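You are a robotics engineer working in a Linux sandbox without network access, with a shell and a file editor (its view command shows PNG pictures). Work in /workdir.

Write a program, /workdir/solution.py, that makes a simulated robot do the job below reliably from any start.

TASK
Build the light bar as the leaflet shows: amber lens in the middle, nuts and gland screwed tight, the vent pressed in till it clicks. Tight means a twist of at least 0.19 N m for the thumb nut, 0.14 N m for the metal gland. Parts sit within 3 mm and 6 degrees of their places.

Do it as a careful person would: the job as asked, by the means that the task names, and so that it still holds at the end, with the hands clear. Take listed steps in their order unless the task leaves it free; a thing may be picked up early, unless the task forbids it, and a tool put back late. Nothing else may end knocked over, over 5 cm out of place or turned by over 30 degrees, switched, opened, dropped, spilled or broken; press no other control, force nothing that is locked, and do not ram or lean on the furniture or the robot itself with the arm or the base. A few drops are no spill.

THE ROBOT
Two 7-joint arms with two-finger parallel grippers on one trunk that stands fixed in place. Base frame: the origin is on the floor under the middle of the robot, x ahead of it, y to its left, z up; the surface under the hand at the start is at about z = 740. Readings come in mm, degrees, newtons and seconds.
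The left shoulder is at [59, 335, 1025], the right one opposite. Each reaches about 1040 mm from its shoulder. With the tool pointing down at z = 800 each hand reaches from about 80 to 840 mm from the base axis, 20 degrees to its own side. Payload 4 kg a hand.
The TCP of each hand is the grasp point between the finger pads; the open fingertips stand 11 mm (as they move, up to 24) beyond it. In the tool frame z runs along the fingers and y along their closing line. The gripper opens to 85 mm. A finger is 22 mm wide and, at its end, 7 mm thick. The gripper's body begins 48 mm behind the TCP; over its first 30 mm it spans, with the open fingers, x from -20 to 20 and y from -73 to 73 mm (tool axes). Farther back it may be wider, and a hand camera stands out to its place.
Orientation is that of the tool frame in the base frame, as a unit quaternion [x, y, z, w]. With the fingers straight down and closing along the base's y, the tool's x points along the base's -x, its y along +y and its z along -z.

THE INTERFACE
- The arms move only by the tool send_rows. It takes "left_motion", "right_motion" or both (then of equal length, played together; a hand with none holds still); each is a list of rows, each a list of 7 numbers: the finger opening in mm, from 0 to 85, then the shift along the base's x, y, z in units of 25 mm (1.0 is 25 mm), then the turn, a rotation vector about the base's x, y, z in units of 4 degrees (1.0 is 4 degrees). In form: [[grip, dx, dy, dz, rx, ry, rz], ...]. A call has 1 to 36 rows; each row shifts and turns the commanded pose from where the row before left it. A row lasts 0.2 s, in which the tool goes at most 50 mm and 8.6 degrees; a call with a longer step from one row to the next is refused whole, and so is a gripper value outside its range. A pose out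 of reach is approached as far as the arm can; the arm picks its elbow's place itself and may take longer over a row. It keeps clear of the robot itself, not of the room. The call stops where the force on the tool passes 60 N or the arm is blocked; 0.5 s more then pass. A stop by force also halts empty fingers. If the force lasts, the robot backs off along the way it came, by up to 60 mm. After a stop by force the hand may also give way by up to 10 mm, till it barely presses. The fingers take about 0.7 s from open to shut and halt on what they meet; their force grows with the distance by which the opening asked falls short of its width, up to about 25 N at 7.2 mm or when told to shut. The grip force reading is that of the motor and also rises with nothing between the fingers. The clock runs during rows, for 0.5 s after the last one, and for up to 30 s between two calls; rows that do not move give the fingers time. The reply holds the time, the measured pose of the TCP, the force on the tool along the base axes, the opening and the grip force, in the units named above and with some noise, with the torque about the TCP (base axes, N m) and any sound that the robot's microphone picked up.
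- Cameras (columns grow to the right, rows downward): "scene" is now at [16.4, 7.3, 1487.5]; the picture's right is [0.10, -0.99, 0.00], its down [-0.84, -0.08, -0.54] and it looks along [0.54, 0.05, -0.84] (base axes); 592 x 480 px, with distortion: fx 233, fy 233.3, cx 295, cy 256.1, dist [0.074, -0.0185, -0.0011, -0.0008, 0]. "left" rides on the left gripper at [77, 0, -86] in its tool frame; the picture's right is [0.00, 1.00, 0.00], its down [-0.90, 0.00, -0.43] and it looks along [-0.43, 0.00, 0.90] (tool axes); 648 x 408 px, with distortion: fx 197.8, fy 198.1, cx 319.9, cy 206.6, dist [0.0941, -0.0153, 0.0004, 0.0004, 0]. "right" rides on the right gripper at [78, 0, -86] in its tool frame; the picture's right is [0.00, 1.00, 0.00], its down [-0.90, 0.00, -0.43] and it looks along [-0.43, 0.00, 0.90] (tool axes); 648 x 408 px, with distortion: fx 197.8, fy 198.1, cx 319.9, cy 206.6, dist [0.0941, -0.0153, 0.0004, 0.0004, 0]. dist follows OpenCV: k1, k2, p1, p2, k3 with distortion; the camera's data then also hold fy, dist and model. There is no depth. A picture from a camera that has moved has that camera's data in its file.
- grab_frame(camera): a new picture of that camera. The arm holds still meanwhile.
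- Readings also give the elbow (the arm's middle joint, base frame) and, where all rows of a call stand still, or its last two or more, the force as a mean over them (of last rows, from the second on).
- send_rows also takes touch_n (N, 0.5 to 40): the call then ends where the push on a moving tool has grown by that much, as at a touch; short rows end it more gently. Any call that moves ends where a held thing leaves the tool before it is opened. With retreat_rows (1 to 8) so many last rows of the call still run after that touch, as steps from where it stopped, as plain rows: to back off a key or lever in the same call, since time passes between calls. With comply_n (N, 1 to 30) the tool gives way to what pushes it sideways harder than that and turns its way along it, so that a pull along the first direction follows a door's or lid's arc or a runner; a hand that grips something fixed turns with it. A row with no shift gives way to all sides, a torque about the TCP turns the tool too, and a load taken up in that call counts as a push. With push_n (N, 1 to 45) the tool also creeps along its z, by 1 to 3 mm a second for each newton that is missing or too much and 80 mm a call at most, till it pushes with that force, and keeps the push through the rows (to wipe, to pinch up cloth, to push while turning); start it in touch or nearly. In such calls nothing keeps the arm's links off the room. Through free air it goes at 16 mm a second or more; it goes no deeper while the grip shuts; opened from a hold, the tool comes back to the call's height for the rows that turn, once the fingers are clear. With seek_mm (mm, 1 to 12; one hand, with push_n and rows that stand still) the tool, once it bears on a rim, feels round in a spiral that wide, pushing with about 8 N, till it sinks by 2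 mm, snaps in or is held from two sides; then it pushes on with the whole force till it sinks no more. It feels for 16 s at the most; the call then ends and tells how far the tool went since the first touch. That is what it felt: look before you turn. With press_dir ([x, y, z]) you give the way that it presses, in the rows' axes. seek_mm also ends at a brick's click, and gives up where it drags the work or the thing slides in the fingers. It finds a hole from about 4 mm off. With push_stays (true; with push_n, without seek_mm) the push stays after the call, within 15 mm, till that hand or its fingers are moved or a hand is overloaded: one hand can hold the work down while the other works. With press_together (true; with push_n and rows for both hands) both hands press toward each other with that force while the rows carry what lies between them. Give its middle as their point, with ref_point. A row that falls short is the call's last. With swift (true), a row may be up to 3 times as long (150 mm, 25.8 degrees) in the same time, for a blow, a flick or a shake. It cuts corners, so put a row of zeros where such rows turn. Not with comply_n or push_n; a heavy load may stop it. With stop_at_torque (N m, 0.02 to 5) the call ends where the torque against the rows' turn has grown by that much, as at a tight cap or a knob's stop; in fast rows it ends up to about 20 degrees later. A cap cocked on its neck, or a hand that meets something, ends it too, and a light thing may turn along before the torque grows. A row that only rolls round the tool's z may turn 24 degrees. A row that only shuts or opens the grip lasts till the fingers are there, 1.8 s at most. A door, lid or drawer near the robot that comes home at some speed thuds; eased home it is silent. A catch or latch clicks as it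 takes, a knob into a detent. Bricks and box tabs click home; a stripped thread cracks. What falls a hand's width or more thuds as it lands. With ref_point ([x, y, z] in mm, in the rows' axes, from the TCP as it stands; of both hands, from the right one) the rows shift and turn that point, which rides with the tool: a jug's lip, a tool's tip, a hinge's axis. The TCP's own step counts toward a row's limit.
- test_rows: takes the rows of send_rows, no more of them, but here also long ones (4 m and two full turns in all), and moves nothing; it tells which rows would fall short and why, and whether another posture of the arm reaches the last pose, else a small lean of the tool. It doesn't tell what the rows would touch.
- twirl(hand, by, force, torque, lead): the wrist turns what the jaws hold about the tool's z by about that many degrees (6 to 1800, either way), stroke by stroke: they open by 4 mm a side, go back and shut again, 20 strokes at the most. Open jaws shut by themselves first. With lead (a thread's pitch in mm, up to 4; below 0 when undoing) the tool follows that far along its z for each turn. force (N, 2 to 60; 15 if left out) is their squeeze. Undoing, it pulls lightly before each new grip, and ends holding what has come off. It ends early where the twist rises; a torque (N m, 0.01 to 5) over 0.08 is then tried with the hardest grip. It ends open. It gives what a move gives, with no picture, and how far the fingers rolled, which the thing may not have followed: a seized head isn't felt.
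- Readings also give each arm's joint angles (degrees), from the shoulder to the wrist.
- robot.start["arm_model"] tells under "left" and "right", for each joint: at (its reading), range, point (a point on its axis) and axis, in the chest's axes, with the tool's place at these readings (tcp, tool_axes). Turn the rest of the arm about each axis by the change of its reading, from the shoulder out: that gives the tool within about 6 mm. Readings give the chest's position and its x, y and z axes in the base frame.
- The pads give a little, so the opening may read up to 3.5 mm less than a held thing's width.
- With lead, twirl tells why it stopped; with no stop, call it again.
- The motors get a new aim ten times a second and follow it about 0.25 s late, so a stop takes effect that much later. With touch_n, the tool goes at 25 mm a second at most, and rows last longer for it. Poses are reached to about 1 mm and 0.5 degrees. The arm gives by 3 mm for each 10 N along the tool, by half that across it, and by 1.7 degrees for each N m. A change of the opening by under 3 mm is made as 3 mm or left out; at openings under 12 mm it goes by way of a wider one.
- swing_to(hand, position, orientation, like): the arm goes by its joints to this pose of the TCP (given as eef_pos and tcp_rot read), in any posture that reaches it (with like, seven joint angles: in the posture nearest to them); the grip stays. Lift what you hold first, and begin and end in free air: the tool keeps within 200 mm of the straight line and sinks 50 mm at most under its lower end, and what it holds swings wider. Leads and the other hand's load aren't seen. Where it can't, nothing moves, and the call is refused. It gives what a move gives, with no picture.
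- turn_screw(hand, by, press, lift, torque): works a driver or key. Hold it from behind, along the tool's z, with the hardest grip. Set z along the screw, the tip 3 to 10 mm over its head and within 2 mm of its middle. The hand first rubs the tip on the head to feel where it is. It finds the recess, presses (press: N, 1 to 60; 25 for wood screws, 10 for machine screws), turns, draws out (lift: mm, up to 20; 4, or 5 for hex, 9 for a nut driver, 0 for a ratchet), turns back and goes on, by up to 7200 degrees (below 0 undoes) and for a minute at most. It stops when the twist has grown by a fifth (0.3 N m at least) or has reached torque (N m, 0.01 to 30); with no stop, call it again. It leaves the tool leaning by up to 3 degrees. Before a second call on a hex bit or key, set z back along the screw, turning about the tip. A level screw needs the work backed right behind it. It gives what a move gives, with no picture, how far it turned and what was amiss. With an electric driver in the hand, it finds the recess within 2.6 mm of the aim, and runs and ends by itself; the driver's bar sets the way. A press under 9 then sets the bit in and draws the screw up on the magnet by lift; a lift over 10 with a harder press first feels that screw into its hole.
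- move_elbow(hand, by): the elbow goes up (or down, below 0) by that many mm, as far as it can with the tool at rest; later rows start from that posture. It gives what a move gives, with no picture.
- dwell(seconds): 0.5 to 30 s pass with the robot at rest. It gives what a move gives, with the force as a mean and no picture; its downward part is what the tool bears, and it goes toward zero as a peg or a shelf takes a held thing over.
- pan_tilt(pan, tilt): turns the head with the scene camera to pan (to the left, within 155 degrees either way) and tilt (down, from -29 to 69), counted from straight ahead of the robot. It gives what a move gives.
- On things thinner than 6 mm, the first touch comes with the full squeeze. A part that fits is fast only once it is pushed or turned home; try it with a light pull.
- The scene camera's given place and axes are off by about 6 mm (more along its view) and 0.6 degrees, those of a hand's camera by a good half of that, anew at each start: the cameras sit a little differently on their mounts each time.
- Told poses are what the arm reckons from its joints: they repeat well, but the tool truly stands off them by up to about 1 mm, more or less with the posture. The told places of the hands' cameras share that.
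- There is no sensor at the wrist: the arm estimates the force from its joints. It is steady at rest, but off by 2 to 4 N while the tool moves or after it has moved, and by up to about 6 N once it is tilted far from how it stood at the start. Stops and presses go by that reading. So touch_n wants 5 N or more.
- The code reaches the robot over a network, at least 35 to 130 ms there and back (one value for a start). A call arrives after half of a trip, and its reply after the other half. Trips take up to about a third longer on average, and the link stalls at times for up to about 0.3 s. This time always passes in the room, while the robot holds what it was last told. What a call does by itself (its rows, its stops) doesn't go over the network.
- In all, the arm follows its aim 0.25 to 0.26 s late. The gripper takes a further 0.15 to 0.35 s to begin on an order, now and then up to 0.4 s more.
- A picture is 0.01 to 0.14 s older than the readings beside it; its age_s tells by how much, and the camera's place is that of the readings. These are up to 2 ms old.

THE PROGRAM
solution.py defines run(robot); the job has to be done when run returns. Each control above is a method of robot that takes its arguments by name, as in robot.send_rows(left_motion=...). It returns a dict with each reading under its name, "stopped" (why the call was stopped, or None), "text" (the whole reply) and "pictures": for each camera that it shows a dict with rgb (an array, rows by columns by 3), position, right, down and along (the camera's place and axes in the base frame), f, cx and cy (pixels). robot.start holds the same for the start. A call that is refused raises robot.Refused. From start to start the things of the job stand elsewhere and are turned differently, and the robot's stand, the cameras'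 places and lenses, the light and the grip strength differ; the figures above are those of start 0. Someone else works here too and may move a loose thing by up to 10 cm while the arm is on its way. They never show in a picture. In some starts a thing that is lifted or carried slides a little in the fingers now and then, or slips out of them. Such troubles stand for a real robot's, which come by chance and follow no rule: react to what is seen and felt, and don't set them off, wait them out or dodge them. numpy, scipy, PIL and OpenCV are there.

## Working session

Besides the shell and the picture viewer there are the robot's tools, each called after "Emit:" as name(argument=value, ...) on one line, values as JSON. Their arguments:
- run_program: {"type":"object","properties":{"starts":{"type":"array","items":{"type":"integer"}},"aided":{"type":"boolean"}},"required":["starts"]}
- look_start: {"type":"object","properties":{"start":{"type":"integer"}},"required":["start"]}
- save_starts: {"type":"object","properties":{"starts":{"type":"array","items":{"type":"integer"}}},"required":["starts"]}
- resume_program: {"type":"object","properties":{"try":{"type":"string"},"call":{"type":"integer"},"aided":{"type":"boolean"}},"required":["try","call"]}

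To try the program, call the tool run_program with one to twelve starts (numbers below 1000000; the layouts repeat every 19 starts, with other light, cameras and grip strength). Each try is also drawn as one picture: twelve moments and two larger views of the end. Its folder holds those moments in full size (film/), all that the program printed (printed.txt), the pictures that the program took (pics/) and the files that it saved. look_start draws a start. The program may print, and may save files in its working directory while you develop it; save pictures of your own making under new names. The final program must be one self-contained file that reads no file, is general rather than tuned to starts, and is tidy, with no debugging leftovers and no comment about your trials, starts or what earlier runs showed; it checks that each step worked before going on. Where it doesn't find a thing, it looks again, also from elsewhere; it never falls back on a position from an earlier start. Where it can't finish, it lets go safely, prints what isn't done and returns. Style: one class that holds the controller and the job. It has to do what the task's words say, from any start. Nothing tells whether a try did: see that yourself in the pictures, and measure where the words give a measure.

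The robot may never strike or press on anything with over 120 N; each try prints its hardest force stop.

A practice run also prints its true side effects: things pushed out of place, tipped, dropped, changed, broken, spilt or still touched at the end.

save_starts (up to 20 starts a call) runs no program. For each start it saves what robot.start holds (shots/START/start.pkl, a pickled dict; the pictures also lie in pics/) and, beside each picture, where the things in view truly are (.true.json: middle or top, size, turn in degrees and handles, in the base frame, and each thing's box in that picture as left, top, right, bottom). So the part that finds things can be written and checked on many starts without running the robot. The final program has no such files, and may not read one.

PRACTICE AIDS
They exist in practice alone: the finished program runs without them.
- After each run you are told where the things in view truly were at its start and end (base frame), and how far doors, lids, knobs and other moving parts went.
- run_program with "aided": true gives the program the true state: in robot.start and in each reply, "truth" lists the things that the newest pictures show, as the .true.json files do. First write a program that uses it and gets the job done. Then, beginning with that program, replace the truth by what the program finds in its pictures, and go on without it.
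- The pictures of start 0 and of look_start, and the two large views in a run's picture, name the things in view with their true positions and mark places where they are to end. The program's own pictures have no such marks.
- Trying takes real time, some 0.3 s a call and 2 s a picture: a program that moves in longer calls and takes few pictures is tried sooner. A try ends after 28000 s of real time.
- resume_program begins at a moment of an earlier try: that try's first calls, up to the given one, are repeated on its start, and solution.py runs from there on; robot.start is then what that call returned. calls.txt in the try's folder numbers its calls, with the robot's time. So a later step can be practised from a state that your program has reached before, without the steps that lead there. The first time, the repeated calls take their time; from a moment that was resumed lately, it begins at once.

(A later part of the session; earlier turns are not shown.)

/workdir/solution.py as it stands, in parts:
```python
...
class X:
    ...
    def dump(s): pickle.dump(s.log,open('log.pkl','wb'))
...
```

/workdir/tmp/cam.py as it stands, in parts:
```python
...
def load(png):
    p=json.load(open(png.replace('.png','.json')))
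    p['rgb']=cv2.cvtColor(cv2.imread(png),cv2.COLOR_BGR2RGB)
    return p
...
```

View /workdir/tmp/a.png

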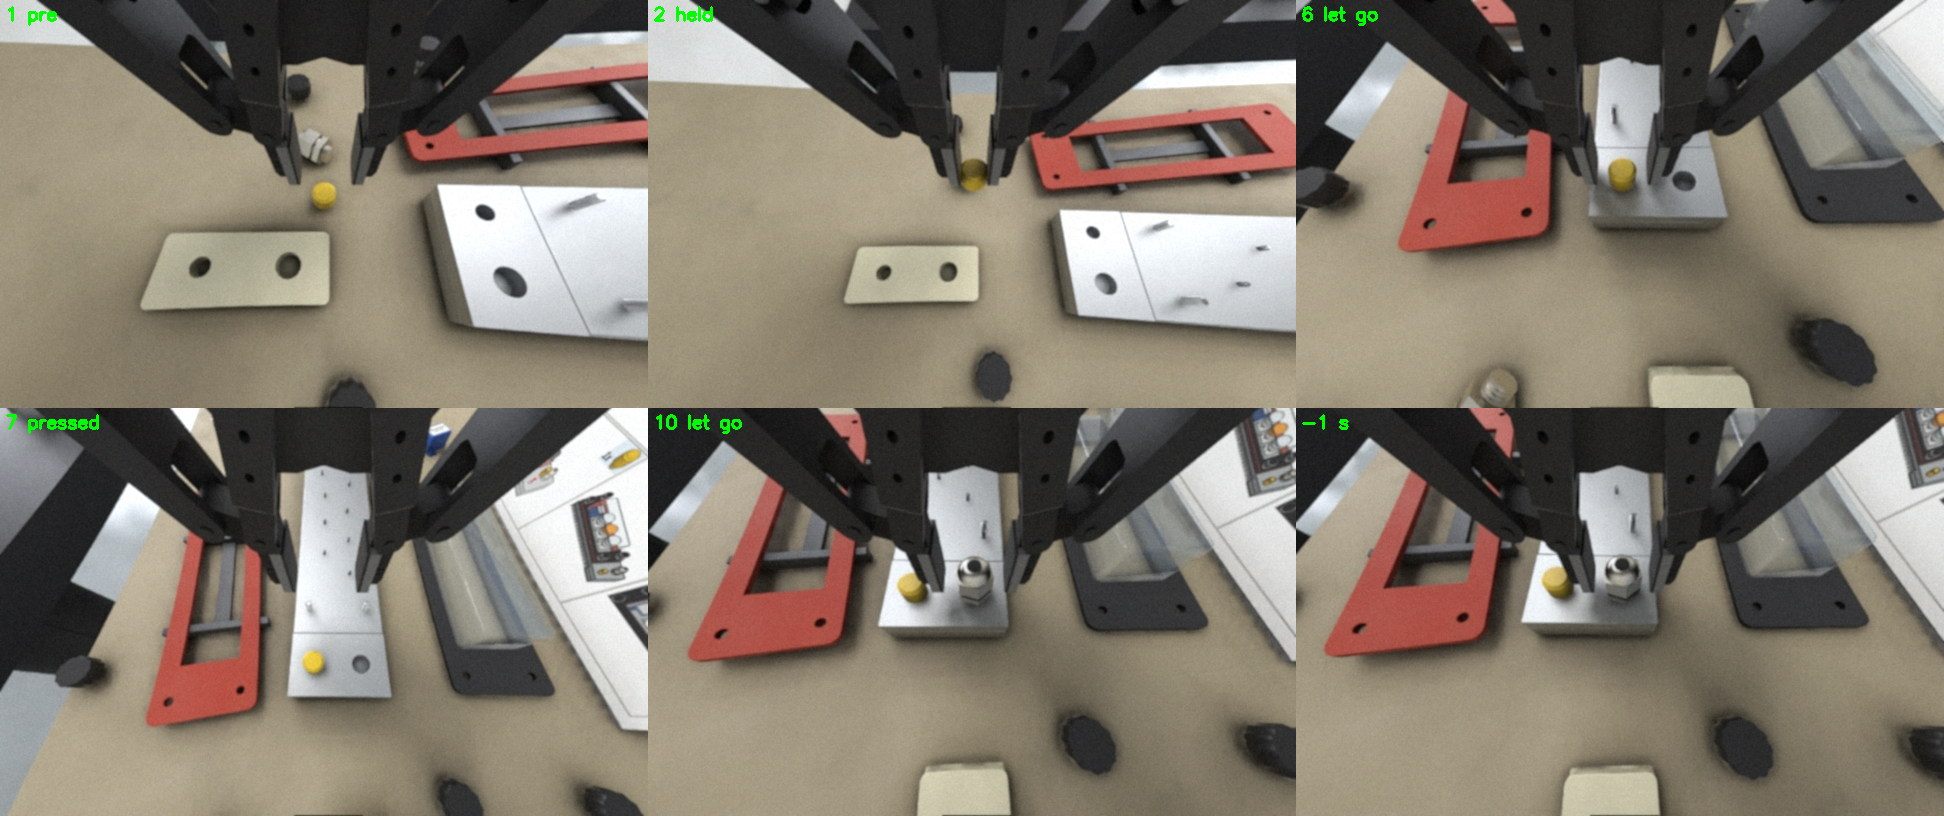

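```bash
cd /workdir && cat > tmp/reach.py <<'EOF'
import json,glob,pickle,numpy as np
S={'l':np.array([59,335.]),'r':np.array([59,-335.])}
for s in range(19):
    st=pickle.load(open(f'shots/{s}/start.pkl','rb'))
    T={}
    for f in glob.glob(f'shots/{s}/pics/*.true.json'):
        j=json.load(open(f)); j=j if isinstance(j,list) else j.get('things',j)
        for t in j:
            c=t.get('centre') or t.get('middle'); T[(t['name'],tuple(c))]=t
    g=lambda n:[(np.array(k[1][:2]),t.get('yaw',t.get('turn'))) for k,t in T.items() if n in k[0]]
    (B,by),=g('base'); (H,hy),=g('hood'); (G,gy),=g('gasket')
    R=lambda a:np.array([[np.cos(np.radians(a)),-np.sin(np.radians(a))],[np.sin(np.radians(a)),np.cos(np.radians(a))]])
    d=lambda h,p:int(np.linalg.norm(p-S[h]))
    P=lambda x,y=0:B+R(by)@[x,y]
    left=[p for n in('driver','module','cup','lens') for p,_ in g(n)]; nuts=[p for p,_ in g('nut')]
    print(s,'B',B,by,'H',H,hy,'G',G,'| hood L/R',d('l',H),d('r',H),'hoodseat',d('l',P(-31)),d('r',P(-31)),'| mod3 L',d('l',P(37)),'R',d('r',P(37)),'| Lstuds L',d('l',P(-156,28)),'R',d('r',P(-156,-28)),d('r',P(-156,28)),'Rstud R',d('r',P(94,28)),'| left parts',min(d('l',p) for p in left),max(d('l',p) for p in left),'nuts',min(d('r',p) for p in nuts),max(d('r',p) for p in nuts),'start',np.round(st['left_eef_pos']),np.round(st['right_eef_pos']),np.round(st['chest position']))
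EOF
python3 tmp/reach.py
```

```text
0 B [542.  15.] -92.0 H [686. -15.] -90.0 G [411. -29.] | hood L/R 718 703 hoodseat 563 616 | mod3 L 599 R 574 | Lstuds L 542 R 684 722 Rstud R 568 | left parts 302 659 nuts 330 666 start [ 482.  250. 1020.] [ 521. -152.  996.] [   0.   -0. 1025.]
1 B [ 514. -127.] -87.0 H [ 646. -220.] -89.0 G [389. -68.] | hood L/R 807 598 hoodseat 625 512 | mod3 L 676 R 487 | Lstuds L 564 R 553 599 Rstud R 501 | left parts 287 648 nuts 323 450 start [ 447.  108. 1072.] [ 567. -436.  999.] [   0.    0. 1025.]
2 B [ 573. -106.] -84.0 H [ 695. -107.] -90.0 G [ 425. -137.] | hood L/R 774 675 hoodseat 655 573 | mod3 L 704 R 552 | Lstuds L 596 R 605 652 Rstud R 568 | left parts 382 717 nuts 348 491 start [ 487.  242. 1014.] [ 480. -254. 1042.] [  -0.   -0. 1025.]
3 B [631. -92.] -84.0 H [775. -66.] -92.0 G [ 492. -164.] | hood L/R 820 764 hoodseat 693 631 | mod3 L 739 R 611 | Lstuds L 642 R 659 708 Rstud R 628 | left parts 433 756 nuts 391 690 start [ 428.  169. 1076.] [ 522. -278. 1026.] [  -0.   -0. 1025.]
4 B [575.  -2.] -90.0 H [701.  37.] 90.0 G [457.   9.] | hood L/R 707 741 hoodseat 599 631 | mod3 L 637 R 594 | Lstuds L 573 R 690 731 Rstud R 594 | left parts 365 719 nuts 444 478 start [ 521.  364. 1021.] [ 509. -190. 1047.] [  -0.    0. 1025.]
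5 B [613.  21.] -92.0 H [727.  26.] -93.0 G [494.  -4.] | hood L/R 736 759 hoodseat 623 676 | mod3 L 654 R 638 | Lstuds L 608 R 738 778 Rstud R 634 | left parts 406 850 nuts 401 722 start [ 518.  279. 1019.] [ 437. -144. 1091.] [   0.    0. 1025.]
6 B [637. -52.] -89.0 H [799. -83.] -96.0 G [504. -93.] | hood L/R 849 781 hoodseat 678 657 | mod3 L 717 R 628 | Lstuds L 645 R 701 746 Rstud R 636 | left parts 396 797 nuts 409 481 start [ 422.  182. 1088.] [ 502. -209. 1055.] [   0.    0. 1025.]
7 B [561. -27.] -93.0 H [709.  44.] 94.0 G [438. -46.] | hood L/R 712 752 hoodseat 602 607 | mod3 L 639 R 568 | Lstuds L 576 R 670 709 Rstud R 566 | left parts 364 667 nuts 351 705 start [ 490.  236. 1002.] [ 430. -164. 1074.] [  -0.    0. 1025.]
8 B [600.  -9.] -88.0 H [707.  19.] -90.0 G [482. -10.] | hood L/R 720 738 hoodseat 624 647 | mod3 L 662 R 614 | Lstuds L 593 R 699 742 Rstud R 617 | left parts 360 724 nuts 398 664 start [ 451.  302. 1058.] [ 428. -170. 1081.] [  -0.    0. 1025.]
9 B [595.  71.] -89.0 H [715. 136.] -89.0 G [466.  88.] | hood L/R 685 807 hoodseat 583 691 | mod3 L 615 R 651 | Lstuds L 571 R 755 794 Rstud R 646 | left parts 343 780 nuts 401 699 start [ 447.  474. 1049.] [539. -78. 982.] [   0.    0. 1025.]
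10 B [611. -26.] -92.0 H [772. -60.] -88.0 G [482. -27.] | hood L/R 815 764 hoodseat 644 649 | mod3 L 679 R 614 | Lstuds L 620 R 705 746 Rstud R 615 | left parts 408 848 nuts 404 735 start [ 483.  249. 1063.] [ 482. -250. 1057.] [  -0.    0. 1025.]
11 B [514.  42.] -87.0 H [672.  -6.] 103.0 G [389.  53.] | hood L/R 701 695 hoodseat 523 609 | mod3 L 563 R 569 | Lstuds L 493 R 676 714 Rstud R 564 | left parts 285 648 nuts 297 406 start [507. 370. 997.] [ 454.  -72. 1030.] [   0.    0. 1025.]
12 B [516.  51.] -90.0 H [661.  40.] 93.0 G [395.  50.] | hood L/R 670 709 hoodseat 522 618 | mod3 L 558 R 575 | Lstuds L 501 R 691 727 Rstud R 566 | left parts 310 597 nuts 381 593 start [ 467.  279. 1034.] [ 373.  -48. 1048.] [   0.   -0. 1024.]
13 B [581.   4.] -95.0 H [759.  -5.] -89.0 G [449.  23.] | hood L/R 778 773 hoodseat 604 641 | mod3 L 635 R 600 | Lstuds L 590 R 710 748 Rstud R 593 | left parts 359 663 nuts 443 613 start [ 465.  282. 1060.] [ 432. -158. 1060.] [   0.    0. 1025.]
14 B [659. -82.] -86.0 H [804. 104.] -93.0 G [489. -52.] | hood L/R 779 864 hoodseat 711 661 | mod3 L 754 R 640 | Lstuds L 669 R 693 741 Rstud R 654 | left parts 401 712 nuts 421 753 start [ 429.  166. 1076.] [ 495. -225.  986.] [  -0.    0. 1025.]
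15 B [ 571. -134.] -95.0 H [ 695. -120.] -91.0 G [431. -99.] | hood L/R 781 671 hoodseat 675 564 | mod3 L 717 R 534 | Lstuds L 637 R 613 656 Rstud R 541 | left parts 356 695 nuts 324 628 start [ 429.  166. 1084.] [ 482. -252. 1029.] [  -0.   -0. 1025.]
16 B [582. -51.] -90.0 H [ 698. -105.] -89.0 G [445. -50.] | hood L/R 775 679 hoodseat 632 610 | mod3 L 672 R 578 | Lstuds L 597 R 662 705 Rstud R 582 | left parts 366 720 nuts 352 636 start [ 412.  204. 1084.] [ 439. -136. 1049.] [   0.   -0. 1025.]
17 B [615. -21.] -87.0 H [764.  -7.] 104.0 G [477.  40.] | hood L/R 783 777 hoodseat 642 652 | mod3 L 682 R 622 | Lstuds L 609 R 699 744 Rstud R 629 | left parts 424 703 nuts 533 831 start [ 491.  235. 1051.] [ 429. -164. 1073.] [  -0.    0. 1025.]
18 B [598. -37.] -90.0 H [ 732. -124.] -87.0 G [475. -65.] | hood L/R 814 705 hoodseat 637 631 | mod3 L 676 R 598 | Lstuds L 606 R 683 726 Rstud R 602 | left parts 308 637 nuts 379 644 start [ 517.  168. 1030.] [ 433. -154. 1087.] [   0.    0. 1025.]
```

```bash
cd /workdir && cat >> tmp/reach.py <<'EOF'
    far=[(k[0][:8],k[1][:2],d('l',np.array(k[1][:2])),d('r',np.array(k[1][:2]))) for k in T if any(n in k[0] for n in('driver','module','cup','lens','nut')) and d('r' if 'nut' in k[0] else 'l',np.array(k[1][:2]))>705]
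    print('      ',far)
EOF
python3 tmp/reach.py | grep -v ' B ' | cat -n; cat tmp/mont.py | head -30
```

```text
     1	       []
     2	       []
     3	       [('reflecto', (754.0, 157.0), 717, 851)]
     4	       [('potted d', (780.0, 151.0), 744, 869), ('amber le', (811.0, 251.0), 756, 953)]
     5	       [('reflecto', (776.0, 395.0), 719, 1023)]
     6	       [('reflecto', (805.0, 274.0), 748, 963), ('led modu', (898.0, 193.0), 850, 991), ('thumb nu', (763.0, -172.0), 867, 722)]
     7	       [('potted d', (790.0, 218.0), 740, 916), ('flood le', (834.0, 147.0), 797, 912)]
     8	       []
     9	       [('reflecto', (781.0, 279.0), 724, 947)]
    10	       [('reflecto', (839.0, 318.0), 780, 1017)]
    11	       [('led modu', (890.0, 166.0), 848, 970), ('thumb nu', (789.0, -248.0), 934, 735)]
    12	       []
    13	       []
    14	       []
    15	       [('potted d', (771.0, 324.0), 712, 970), ('thumb nu', (811.0, -292.0), 979, 753), ('thumb nu', (752.0, -146.0), 843, 718)]
    16	       []
    17	       [('reflecto', (767.0, 199.0), 720, 886)]
    18	       [('thumb nu', (884.0, -229.0), 999, 831)]
    19	       []
import pickle, numpy as np, cv2, json
ims=[]
for i in range(19):
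    s=pickle.load(open(f'shots/{i}/start.pkl','rb'))
    im=s['pictures']['scene']['rgb']
    print(i, im.shape, s['pictures']['scene']['position'], s['pictures']['scene']['f'], s['pictures']['left']['f'], s['pictures']['left']['rgb'].shape, s['left_eef_pos'], s['right_eef_pos'], s['chest position'], s['head pan, tilt'])
    im=cv2.cvtColor(im,cv2.COLOR_RGB2BGR)[60:380]
    cv2.putText(im,str(i),(5,25),0,0.8,(0,0,255),2)
    ims.append(im)
ims.append(np.zeros_like(ims[0]))
for k in range(0,20,9):
    sub=ims[k:k+9]
    while len(sub)%3: sub.append(np.zeros_like(ims[0]))
    cv2.imwrite(f'tmp/m{k}.png',np.vstack([np.hstack(sub[j:j+3]) for j in range(0,len(sub),3)]))
for i in range(19):
    names={}
    for c in ['scene','left','right']:
        t=json.load(open(f'shots/{i}/pics/000_{c}.true.json'))
        for th in t['things']:
            names[(th['name'],tuple(th['centre']))]=th
    print(i,len(names),[(n,c,th['yaw']) for (n,c),th in names.items() if n in('finned lamp base','lamp gasket','lamp hood') or n not in ('led module','reflector cup','flood lens','amber lens','thumb nut','potted driver')])
```

```bash
cd /workdir && python3 -c "
import cv2,numpy as np
ims=[]
for s in (3,5,10,14,17,6):
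    im=cv2.imread(f'shots/{s}/pics/000_scene.png')[60:330,80:520]; im=cv2.resize(im,None,fx=1.5,fy=1.5,interpolation=cv2.INTER_CUBIC); cv2.putText(im,str(s),(5,20),0,.7,(0,255,0),2); ims.append(im)
cv2.imwrite('tmp/a.png',np.vstack([np.hstack(ims[:3]),np.hstack(ims[3:])]))"
```

```text
(no output)
```

View /workdir/tmp/a.png

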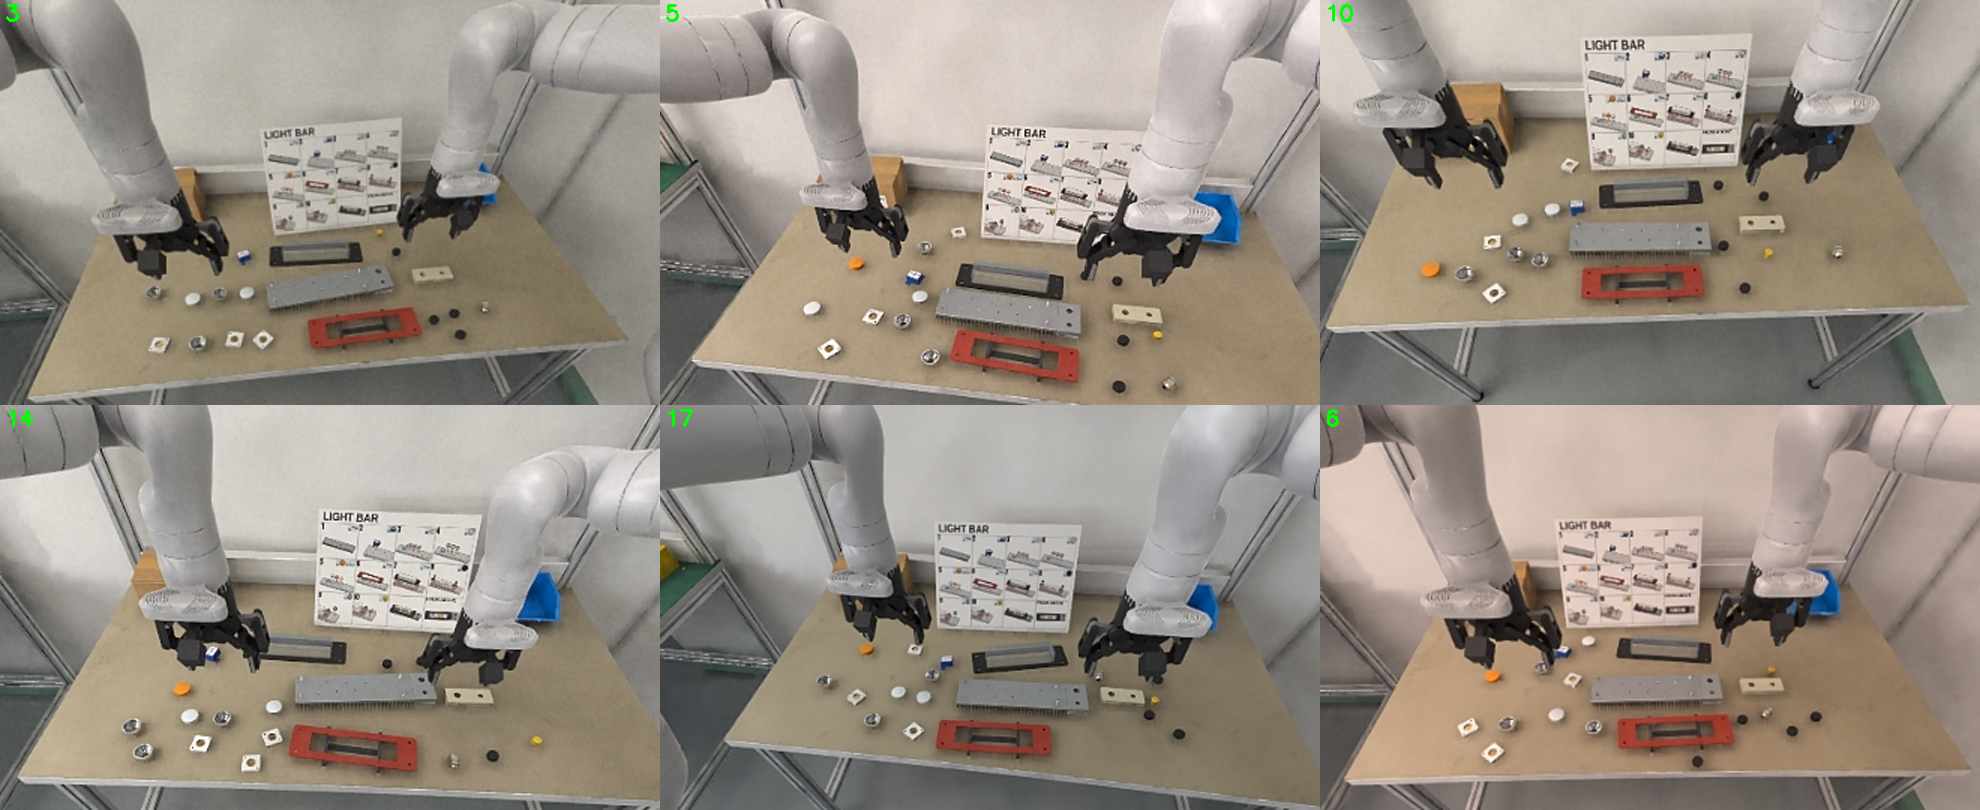

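```bash
cd /workdir && cat tmp/cal1.py; grep -n "base" dev/e3.py dev/e4.py tmp/meas5.py | head -30
```

```text
from fit import *
import sys
L=pickle.load(open('../runs/005_start0/log.pkl','rb'))
def model(d):
    a=rect(d[0],d[1],0,8); b=rect(d[2],d[3],0,3)
    return np.vstack([a[0],b[0]]),np.vstack([a[1],-b[1]])
def model(d,base=[282,84,190,48]):
    a=rect(base[0],base[1],0,8); b=rect(base[2],base[3],0,3)
    Pa=a[0]+a[1]*np.array([d[0]-base[0],d[1]-base[1],0])/2; Pb=b[0]+b[1]*np.array([d[2]-base[2],d[3]-base[3],0])/2
    return np.vstack([Pa,Pb]),np.vstack([a[1],-b[1]])
for hand in ('right','left'):
    V=[e['pic'] for e in L if e['tag']=='gasket' and e['cam']==hand]
    ims=[]
    for p in V:
        f=p['rgb'].astype(np.float32); ims.append(cv2.GaussianBlur(f[...,0]-f[...,1],(0,0),.6))
    x=np.r_[np.zeros(6),411,-29,756,-84,282,84,190,48,0]
    def world(x):
        P,N=model(x[10:14]); R=rz(x[9]); return P@R.T+x[6:9],N@R.T
    for it,reach in enumerate((10,6,3,2,2)):
        P,N=world(x); obs=[]
        for p,im in zip(V,ims):
            q=corrected(p,x); u,n=normals(q,P,N); e,w=edges(im,u,n,reach,-1)
            away=((q['position']-P)*N).sum(1)<5
            dark=cv2.erode(p['rgb'].max(2),np.ones((7,7)))
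            ok=(w>8)&away
            obs.append((ok,e[ok],n[ok]))
        def res(x,cs=None):
            P,N=world(x); r=[]
            for i,(p,(ok,e,n)) in enumerate(zip(V,obs)):
                r.append(((proj(corrected(p,x),P[ok])-e)*n).sum(1)+x[14])
            return np.concatenate(r+[(x[10:14]-[282,84,190,48])*(100 if it<2 else .01)])
        s=least_squares(res,x,loss='cauchy',f_scale=.5 if it>1 else 2); x=s.x
        print(hand,np.round(x,2),np.median(np.abs(s.fun)))
    P,N=world(x)
    for p,(ok,e,n),en in zip(V,obs,[e for e in L if e['tag']=='gasket' and e['cam']==hand]):
        q0=corrected(p,x)
        def r2(c):
            q=dict(q0); q['position']=q0['position']+c[:3]
            return np.r_[((proj(q,P[ok])-e)*n).sum(1)+x[14],c*.1]
        s=least_squares(r2,np.zeros(3),loss='cauchy',f_scale=.5)
        print(ok.sum(),np.round(s.x,2),round(np.median(np.abs(s.fun)),2),en['st'][hand+'_joint angles'])
    np.save(f'cal_{hand}.npy',x)
```

```bash
cd /workdir && cat tmp/meas1.py | head -70; sed -n 1,40p dev/e2.py
```

```text
from fit import *
np.set_printoptions(suppress=True,linewidth=160)
L=pickle.load(open('../runs/005_start0/log.pkl','rb'))
C={h:np.load(f'cal_{h}.npy') for h in('left','right')}
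def V(i): return corrected(L[i]['pic'],C[L[i]['cam']])
def grid(im,w,h,res,step=10):
    im=im.copy()
    for a in np.arange(-int(w/2/step)*step,w/2,step):
        x=int(round((a+w/2)/res-.5)); im[:5 if a%50 else 12,x]=(0,0,255); im[-5:,x]=(0,0,255)
    for a in np.arange(-int(h/2/step)*step,h/2,step):
        y=int(round((a+h/2)/res-.5)); im[y,:5 if a%50 else 12]=(0,0,255); im[y,-5:]=(0,0,255)
    return im
def top(i,c,z,w,h,res,yaw=-90):
    R=rz(yaw); return grid(plane(V(i),[c[0],c[1],z],R[:,0],-R[:,1],w,h,res),w,h,res)
def side(i,c,w,h,res):
    p=V(i); d=np.array(c)-p['position']; d/=np.linalg.norm(d); ex=np.cross(d,[0,0,1]); ex/=np.linalg.norm(ex); ey=np.cross(d,ex)
    return grid(plane(p,c,ex,ey,w,h,res),w,h,res)
if __name__=='__main__':
  for hand in ('right','left'):
    I=[i for i,e in enumerate(L) if e['tag']=='base' and e['cam']==hand]
    x=np.array([542,15,760,-92,346,86.])
    def world(x):
        P,N=rect(346,86,0,4); P=P+N*np.array([x[4]-346,x[5]-86,0])/2; R=rz(x[3]); return P@R.T+x[:3],N@R.T
    for reach in (6,3,2):
        P,N=world(x); obs=[]
        for i in I:
            q=V(i); f=q['rgb'].astype(np.float32); im=cv2.GaussianBlur(f[...,2]-.7*f[...,0],(0,0),.6)
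            u,n=normals(q,P,N); e,w=edges(im,u,n,reach,-1); ok=(w>3)&(((q['position']-P)*N).sum(1)<0); obs.append((q,ok,e[ok],n[ok]))
        s=least_squares(lambda x:np.concatenate([((proj(q,world(x)[0][ok])-e)*n).sum(1) for q,ok,e,n in obs]+[(x[4:]-[346,86])*[3,.01]]),x,loss='cauchy',f_scale=.5); x=s.x
    print(hand,x.round(2),np.median(abs(s.fun)))
    np.save(f'base_{hand}.npy',x)
  br,bl=np.load('base_right.npy'),np.load('base_left.npy')
  save('a.png',np.vstack([top(i,b[:2],b[2],380,100,.2,b[3]) for i,b in ((21,br),(62,bl))]))
def run(robot):
    b=X(robot); h='left'; T=739.8
    B=np.array([541.34,13.12,763.4]); by=-91.66
    def do(kind,name,near,yaw,width,tipz,x,seat,clear,off=(0,0)):
        for attempt in range(3):
            t=min(b.truth(name),key=lambda t:np.hypot(*(np.array(t['centre'][:2])-near)))
            c=np.array([*t['centre'][:2],T])-[.3,1.3,0]
            y=(wrap(t['yaw']+yaw+90,180)-90) if yaw is not None else (-90 if near[1]==168 else 0 if near[1]!=231 else -90)
            b.move(h,c+[0,0,130]-tool(y)@LENS_AT*[1,1,0],tool(y),grip=width+14)
            b.move(h,c+[0,0,75]-tool(y)@LENS_AT*[1,1,0],tool(y),hold=1)
            f=fit([b.look(h,kind+' above')],MODEL[kind],c,rz(t['yaw']),[5,5,.01,.01,.01,5 if yaw is not None else .01])
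            print(kind,'found',f.pos,round(f.yaw,2),round(f.share,2))
            if yaw is not None: y+=wrap(f.yaw+yaw-y,180)
            g=f.pos+[0,0,tipz+tip_reach(width)]
            b.move(h,g+[0,0,40],tool(y)); b.move(h,g+[0,0,3],gain=1); b.move(h,g,gain=.7)
            b.grip(h,width-9); b.brief(h,'grip')
            rel=b.rot(h).T@(f.pos-b.pos(h)); relR=b.rot(h).T@f.rot
            f0=fit([b.look(h,kind+' held')],MODEL[kind],f.pos,f.rot,[5,5,.01,.01,.01,5 if yaw is not None else .01])
            print('held',f0.pos,round(f0.yaw,2),round(f0.share,2),b.rot(h).T@(f0.pos-b.pos(h)))
            b.move(h,g+[0,0,95])
            if b.st[h+'_grip_width']>width-3: break
            b.look(h,'lost'); b.tr(name)
        tgt=B+rz(by)@[x,0,seat]+[*off,0]
        R=tool(by)
        b.move(h,tgt+[0,0,70]-R@rel,R)
        b.move(h,tgt+[0,0,clear+4]-R@rel,R,gain=1,hold=1)
        f=fit([b.look(h,kind+' over')],MODEL[kind],b.pos(h)+b.rot(h)@rel,b.rot(h)@relR,[5,5,.01,.01,.01,5 if yaw is not None else .01])
        print('over',f.pos,round(f.yaw,2),round(f.share,2),b.rot(h).T@(f.pos-b.pos(h)),b.st[h+'_grip_width'])
        rel=b.rot(h).T@(f.pos-b.pos(h))
        f0=b.st[h+'_force'][2]
        for z in np.arange(clear+2.5,-8,-1.5):
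            b.move(h,tgt+[0,0,z]-R@rel,R,gain=.7 if z>clear-1 else 0,hold=2)
            print('  z',round(z,1),b.err(h)[:3],b.st[h+'_force']) if b.st[h+'_force'][2]-f0>1.5 else 0
            if b.st[h+'_force'][2]-f0>6: break
        b.look(h,kind+' down')
        b.grip(h,width+8); b.sync(h); b.move(h,b.pos(h)+[0,0,60]); b.look(h,kind+' done'); b.tr(name)
    try:
        do('cup','cup',(637,341),None,38,15,-57.1,3,7)
        do('cup','cup',(445,236),None,38,15,-9.9,3,7,(1.2,0))
        do('cup','cup',(636,168),None,38,15,37.3,3,7,(0,1.2))
```

```bash
cd /workdir && mkdir -p dev/old && mv dev/e*.py dev/old/ && cp dev/core.py dev/old/core.py && cat > dev/a_geo.py <<'EOF'
from types import SimpleNamespace as Item

import cv2
import numpy as np
from scipy import ndimage
from scipy.optimize import least_squares
from scipy.spatial.transform import Rotation

UP = np.array([0., 0., 1.])
FLAT = np.array([1., 1., 0.])
CAMERA_AT = np.array([77., 0., -86.])
WRIST_AT = np.array([0., 0., -309.5])
SHOULDERS = {'left': np.array([59., 335., 1025.]), 'right': np.array([59., -335., 1025.])}


def spin(vector):
    return Rotation.from_rotvec(np.radians(vector)).as_matrix()


def rz(degrees):
    return spin(UP * degrees)


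def angles(matrix):
    return np.degrees(Rotation.from_matrix(matrix).as_rotvec())


def wrap(angle, period=360.):
    return (angle + period / 2) % period - period / 2


def bearing(vector):
    return np.degrees(np.arctan2(vector[1], vector[0]))


def gap(a, b):
    return np.hypot(a[0] - b[0], a[1] - b[1])


def tool(yaw, lean=0., tilt=0.):
    """Fingers down, camera on the side that yaw points to. lean swings the fingers toward that side, tilt across it."""
    return rz(yaw) @ np.diag([1., -1., -1.]) @ spin([0, lean, 0]) @ spin([tilt, 0, 0])


def heading(rot):
    return bearing(np.cross(UP, rot[:, 1]))


def tip_reach(opening):
    """How far the fingertips stand beyond the TCP."""
    return np.sqrt(57.15 ** 2 - (opening / 2 - 5) ** 2) - 32.3


def project(view, points):
    local = (np.asarray(points, float) - view.pos) @ view.rot.T
    depth = np.maximum(local[..., 2], 1e-3)
    x, y = local[..., 0] / depth, local[..., 1] / depth
    r2 = x * x + y * y
    k1, k2, p1, p2, k3 = view.dist
    gain = 1 + r2 * (k1 + r2 * (k2 + r2 * k3))
    pixels = np.stack([view.f * (x * gain + 2 * p1 * x * y + p2 * (r2 + 2 * x * x)) + view.cx,
                       view.fy * (y * gain + p1 * (r2 + 2 * y * y) + 2 * p2 * x * y) + view.cy], -1)
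    pixels[(depth < 1) | (r2 > 3.6)] = -1e4
    return pixels


def remount(view, error):
    """The view as seen from a camera that is shifted and turned on its mount."""
    return Item(**{**vars(view), 'pos': view.pos + view.rot.T @ error[:3], 'rot': spin(error[3:6]).T @ view.rot})


def finger_mask(view, hand):
    """The pixels that the gripper covers."""
    half, tip = hand.width / 2, tip_reach(hand.width)
    links = [[(11, half, tip), (11, half + 8, tip), (11, half, tip - 38), (11, half + 8, tip - 38)],
             [(9, half + 12, tip - 8), (13, half + 31, tip - 46), (13, half + 31, tip - 56), (20, half + 2, tip - 42)],
             [(20, half + 2, tip - 42), (20, half + 13, tip - 42), (20, 7, -66), (20, 22, -66)],
             [(13, half + 31, tip - 46), (13, half + 15, tip - 46), (13, 40, -72), (13, 70, -72), (13, 76, -50)],
             [(0, 0, -46), (24, 0, -48), (24, 24, -48), (30, 0, -68), (30, 30, -68)]]
    mask = np.zeros(view.rgb.shape[:2], np.uint8)
    for link in links:
        for side in (1, -1):
            corners = np.array([(a * x, side * y, z) for x, y, z in link for a in (1, -1)])
            between = np.linspace(corners[:, None], corners[None], 7).reshape(-1, 3)
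            pixels = project(view, hand.pos + between @ hand.rot.T)
            cv2.fillConvexPoly(mask, cv2.convexHull(pixels[pixels[:, 0] > -1e3].astype(np.int32)), 1)
    return cv2.dilate(mask, np.ones((5, 5), np.uint8)) > 0


def ring(radius, z, tint, at=(0, 0), wall=0):
    """A round edge. tint weighs the colours so that they rise outward; wall is 1 where a wall hangs from its outside."""
    phase = np.linspace(0, 2 * np.pi, max(20, int(radius * 3)), endpoint=False)
    out = np.c_[np.cos(phase), np.sin(phase), 0 * phase]
    return Item(points=np.array([*at, z]) + radius * out, normals=out, tint=tint, wall=wall)


def frame(length, width, z, tint, corner=3., step=2., wall=0, at=(0, 0)):
    """A rectangular edge, like ring."""
    points, normals = [], []
    for axis, (half, side) in enumerate(((length / 2, width / 2), (width / 2, length / 2))):
        along = np.linspace(corner - side, side - corner, max(3, int(2 * (side - corner) / step)))
        for sign in (1, -1):
            out = np.eye(3)[axis] * sign
            points.append(np.array([*at, z]) + half * out + along[:, None] * np.eye(3)[1 - axis])
            normals.append(np.tile(out, (len(along), 1)))
    return Item(points=np.vstack(points), normals=np.vstack(normals), tint=tint, wall=wall)


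def find_edges(view, edge, pos, rot, reach):
    """Looks across a model edge for the colour step that belongs to it."""
    points, normals = edge.points @ rot.T + pos, edge.normals @ rot.T
    pixels = project(view, points)
    along = project(view, points + .1 * np.cross(rot[:, 2], normals)) - pixels
    across = along[:, ::-1] * [1, -1] / (np.linalg.norm(along, axis=1, keepdims=True) + 1e-12)
    across *= np.sign(np.sum((project(view, points + .1 * normals) - pixels) * across, 1))[:, None]
    steps = np.arange(-reach - 2, reach + 2.01, .25)
    where = (pixels[:, None] + across[:, None] * steps[None, :, None]).astype(np.float32)
    colours = cv2.remap(view.rgb, where[..., 0], where[..., 1], cv2.INTER_CUBIC, borderMode=cv2.BORDER_REPLICATE)
    slopes = ndimage.gaussian_filter1d(colours, 3., axis=1, order=1, mode='nearest') * 4
    slope = np.linalg.norm(slopes, axis=2) / 1.7 if edge.tint is None else slopes @ np.array(edge.tint, float)
    best = np.argmax(slope[:, 8:-8], 1) + 8
    before, peak, after = (slope[np.arange(len(best)), best + k] for k in (-1, 0, 1))
    shift = steps[best] + .125 * np.clip((before - after) / np.minimum(before - 2 * peak + after, -1e-9), -2, 2)
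    size = np.array(view.rgb.shape[1::-1])
    spot = np.clip(pixels, 0, size - 1).astype(int)
    seen = np.all((pixels > 5) & (pixels < size - 6), 1) & ~view.hidden[spot[:, 1], spot[:, 0]]
    seen &= np.sum((view.pos - points) * normals, 1) * edge.wall < 6
    good = seen & (peak > 3) & (peak >= np.maximum(before, after))
    return Item(view=view, points=edge.points[good], pixels=(pixels + across * shift[:, None])[good],
                across=across[good], tried=seen.sum())


def misfit(found, pos, rot, view=None):
    return np.sum((project(view or found.view, found.points @ rot.T + pos) - found.pixels) * found.across, 1)


def fit(view, model, pos, rot, slack, reaches=(4, 2, 1.5)):
    """Fits a model's edges to a view. slack: how far it may stand from pos and rot, along and about its own axes."""
    slack, pos, x = np.maximum(slack, .01), np.array(pos, float), np.zeros(6)

    def pose(x):
        return pos + rot @ x[:3], rot @ spin(x[3:])

    def errors(x):
        place = pose(x)
        return np.concatenate([misfit(edge, *place) for edge in found] + [x / slack])

    for reach in reaches:
        found = [find_edges(view, edge, *pose(x), reach) for edge in model]
        answer = least_squares(errors, x, loss='cauchy', f_scale=max(.5, reach / 4), max_nfev=25, xtol=1e-4, ftol=1e-4)
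        x = answer.x
    hits = np.sum(np.abs(answer.fun[:-6]) < .8)
    pos, rot = pose(x)
    return Item(pos=pos, rot=rot, yaw=bearing(rot[:, 0]), found=found, hits=hits,
                share=hits / max(1, sum(edge.tried for edge in found)))


def rectify(view, middle, half, res):
    """The picture as it lies on the level plane through middle; rows run along x and columns along y."""
    x, y = (np.arange(-int(h / res), int(h / res) + 1) * res for h in half)
    points = np.asarray(middle) + np.stack(np.broadcast_arrays(x[:, None], y[None], 0.), -1)
    where = project(view, points).astype(np.float32)
    image = cv2.remap(view.rgb, where[..., 0], where[..., 1], cv2.INTER_LINEAR)
    valid = cv2.remap((~view.hidden).astype(np.uint8), where[..., 0], where[..., 1], cv2.INTER_NEAREST) > 0
    return image, valid, points


RED, BLUE, GREEN = np.array([1., -1, 0]), np.array([0., 0, 1]), np.array([0., 1, 0])
STUDS = [(a * 124.85, b * 28.) for a in (1, -1) for b in (1, -1)]
GASKET = [frame(281.7, 84., 4, -RED, 8, 4, 1), frame(193.2, 49.4, 4, RED, 3, 4, -1)] + [ring(3.05, 4, RED, at) for at in STUDS]

EOF
cat > dev/d_data.py <<'EOF'
import pickle
class Rig:
    def __init__(self, robot):
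        self.robot = robot
        self.log = []
        self.hands = [Item(name=name, shoulder=at, mount=np.zeros(6), table=740.) for name, at in SHOULDERS.items()]
        self.left, self.right = self.hands
        self.read(robot.start)
        for hand in self.hands:
            self.resync(hand)
            hand.opening = min(hand.width, 85.)

    def read(self, reply):
        self.reply = reply
        if 'truth' in reply: self.truth = reply['truth']
        for hand in self.hands:
            if hand.name + '_eef_pos' in reply:
                hand.pos = np.array(reply[hand.name + '_eef_pos'], float)
                hand.rot = Rotation.from_quat(reply[hand.name + '_tcp_rot']).as_matrix()
                hand.width = reply[hand.name + '_grip_width']
                hand.joints = reply[hand.name + '_joint angles']
                hand.roll = reply[hand.name + '_joint angles'][6] * -np.sign(hand.shoulder[1])
        return reply

    def resync(self, hand):
        ahead = bearing(hand.pos - hand.shoulder) + hand.roll
        hand.aim = (hand.pos, hand.rot, ahead + wrap(heading(hand.rot) - ahead))

    def plan(self, hand, poses, step, turn):
        rows, (pos, rot, yaw) = [], hand.aim
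        for goal, goal_rot in poses:
            ahead = bearing(goal - hand.shoulder)
            swing = ahead + wrap(heading(goal_rot) - ahead) - yaw
            rest = angles(rz(-swing) @ goal_rot @ rot.T)
            count = int(max(np.linalg.norm(goal - pos) / step, np.hypot(swing, np.linalg.norm(rest)) / turn)) + 1
            stages = [rz(swing * k) @ spin(rest * k) for k in np.linspace(0, 1, count + 1)]
            rows += [[float(hand.opening), *((goal - pos) / count / 25).tolist(), *(angles(b @ a.T) / 4).tolist()]
                     for a, b in zip(stages, stages[1:])]
            pos, rot, yaw = goal, goal_rot, yaw + swing
        return rows, (pos, rot, yaw)

    def can_go(self, hand, *poses):
        rows, _ = self.plan(hand, poses, 400, 60)
        o = self.robot.test_rows(**{hand.name + '_motion': rows})
        if 'fall short' in o['text']: print('   no:', hand.name, poses[-1][0].round(), round(heading(poses[-1][1])), o['text'][-200:])
        return 'fall short' not in o['text']

    def go(self, hand, *poses, step=40, hold=0, **guards):
        rows, aim = self.plan(hand, poses, step, 8)
        rows += [[float(hand.opening), 0, 0, 0, 0, 0, 0]] * hold
        for first in range(0, len(rows), 36):
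            if self.read(self.robot.send_rows(**{hand.name + '_motion': rows[first:first + 36]}, **guards))['stopped']:
                self.resync(hand); print('STOP', self.reply['stopped'])
                return False
        hand.aim = aim
        if np.linalg.norm(hand.pos - aim[0]) > 3 or np.linalg.norm(angles(hand.rot @ aim[1].T)) > 2:
            print('SHORT', hand.pos, aim[0], hand.joints); self.resync(hand)
        return True

    def route(self, hand, pos, rot, height):
        here, here_rot, _ = hand.aim
        level = max(height, min(here[2], pos[2]))
        return [(here * FLAT + UP * max(level, here[2]), here_rot), (pos * FLAT + UP * max(level, pos[2]), rot), (pos, rot)]

    def look(self, hand, tag=''):
        name = hand.name if hand else 'scene'
        picture = self.read(self.robot.grab_frame(camera=name))['pictures'][name]
        u, _, vt = np.linalg.svd(np.array([picture['right'], picture['down'], picture['along']]))
        view = Item(rgb=picture['rgb'].astype(np.float32), pos=np.array(picture['position']), rot=u @ vt,
                    **{key: picture[key] for key in ('f', 'fy', 'cx', 'cy', 'dist')})
        view.hidden = np.zeros(view.rgb.shape[:2], bool)
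        if hand:
            view = remount(view, hand.mount)
            view.hidden = finger_mask(view, hand)
        self.log.append(dict(tag=tag, cam=name, view={**vars(view), 'rgb': picture['rgb'], 'hidden': None}, hand=hand and dict(vars(hand)), truth=getattr(self, 'truth', None)))
        return view

    def peer(self, hand, spot, height, yaw, lean, tag):
        rot = tool(yaw, lean)
        pos = spot * FLAT + UP * (hand.table + height) - rot @ CAMERA_AT
        if np.linalg.norm(pos + rot @ WRIST_AT - hand.shoulder) > 722: return None
        way = self.route(hand, pos, rot, hand.table + 100)
        if not self.can_go(hand, *way): return None
        self.go(hand, *way, hold=1)
        return self.look(hand, tag)

    def park(self, hand):
        self.go(hand, *self.route(hand, np.array([380., np.sign(hand.shoulder[1]) * 540, 1000.]), tool(0), 1000))

    def calibrate(self, hand, pos, yaw):
        ahead = bearing(pos - hand.shoulder)
        fits = []
        for turn, height, lean in ((110, 260, 0), (110, 190, 20), (55, 190, -12), (0, 190, 0), (0, 270, 25), (-55, 190, -12), (-110, 190, 20), (-110, 260, 0)):
            view = self.peer(hand, pos, height, ahead + turn, lean, 'cal')
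            if view:
                start = (fits[-1].pos, fits[-1].rot) if fits else (pos, rz(yaw))
                fits.append(fit(view, GASKET, *start, (20, 20, 10, 1, 1, 10), (14, 7, 3, 1.5)))
        def errors(x):
            return np.concatenate([misfit(e, x[6:9], rz(x[9]), remount(e.view, x)) + x[10] for f in fits for e in f.found] + [x[:6] / [10, 10, 10, 1, 1, 1]])
        a = least_squares(errors, np.r_[np.zeros(6), fits[0].pos, fits[0].yaw, 0], loss='cauchy', f_scale=.5)
        print(hand.name, len(fits), a.x.round(2), np.median(abs(a.fun)).round(3), [round(f.share, 2) for f in fits])
        hand.mount = a.x[:6]; hand.table = a.x[8] - 12

np.set_printoptions(suppress=True, linewidth=170, precision=2)
def run(robot):
    b = Rig(robot)
    try:
        for hand in b.hands: b.park(hand)
        b.look(None, 'scene'); T = list(b.truth) + list(robot.start['truth'])
        get = lambda n: [t for t in T if n in t['name']]
        g = get('gasket')[0]
        for hand in b.hands:
            b.calibrate(hand, np.array([*g['centre'][:2], 752.]), g['yaw'])
            side = np.sign(hand.shoulder[1])
            def near(spot, height, tag, yaw=None):
                for lean in (0, 10, 20, 30, 40):
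                    if b.peer(hand, np.array([*spot[:2], 0.]), height, bearing(np.array(spot) - hand.shoulder) if yaw is None else yaw, lean, tag): return
            near(get('base')[0]['centre'], 200, 'base', 0)
            near(get('hood')[0]['centre'], 220, 'hood', 0)
            for x, lean in ((430, 0), (620, 0), (700, 25)):
                b.peer(hand, np.array([x, side * 290., 0]), 300, 0, lean, 'survey')
            seen = []
            for name, n in ((('cup', 3), ('module', 1), ('flood', 1), ('amber', 1), ('driver', 1)) if side > 0 else (('nut', 1),)):
                for t in get(name):
                    if n and t['centre'] not in seen:
                        seen.append(t['centre']); n -= 1; near(t['centre'], 175, name)
            b.park(hand)
    finally: pickle.dump(b.log, open('log.pkl', 'wb'))
EOF
cat dev/a_geo.py dev/d_data.py > solution.py; python3 - <<'EOF'
import pickle,sys
sys.path.insert(0,'/workdir')
from solution import *
L=pickle.load(open('/workdir/runs/026_start0/log.pkl','rb'))+pickle.load(open('/workdir/runs/025_start0/log.pkl','rb'))
print(heading(tool(37,20,5)))
ims=[]
for i in (0,1,2,7,22,24):
    e=L[i]; v=Item(**e['view']); h=Item(width=e['st']['right_grip_width'],pos=np.array(e['st']['right_eef_pos']),rot=Rotation.from_quat(e['st']['right_tcp_rot']).as_matrix())
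    m=finger_mask(v,h); im=np.clip(v.rgb*1.3+20,0,255).astype(np.uint8); c,_=cv2.findContours(m.astype(np.uint8),cv2.RETR_LIST,1); cv2.drawContours(im,c,-1,(0,255,0),1); ims.append(im[::-1,::-1,::-1][:230])
cv2.imwrite('/workdir/tmp/a.png',np.vstack([np.hstack(ims[j:j+2]) for j in (0,2,4)]))
EOF
```

```text
38.71394361402896
```

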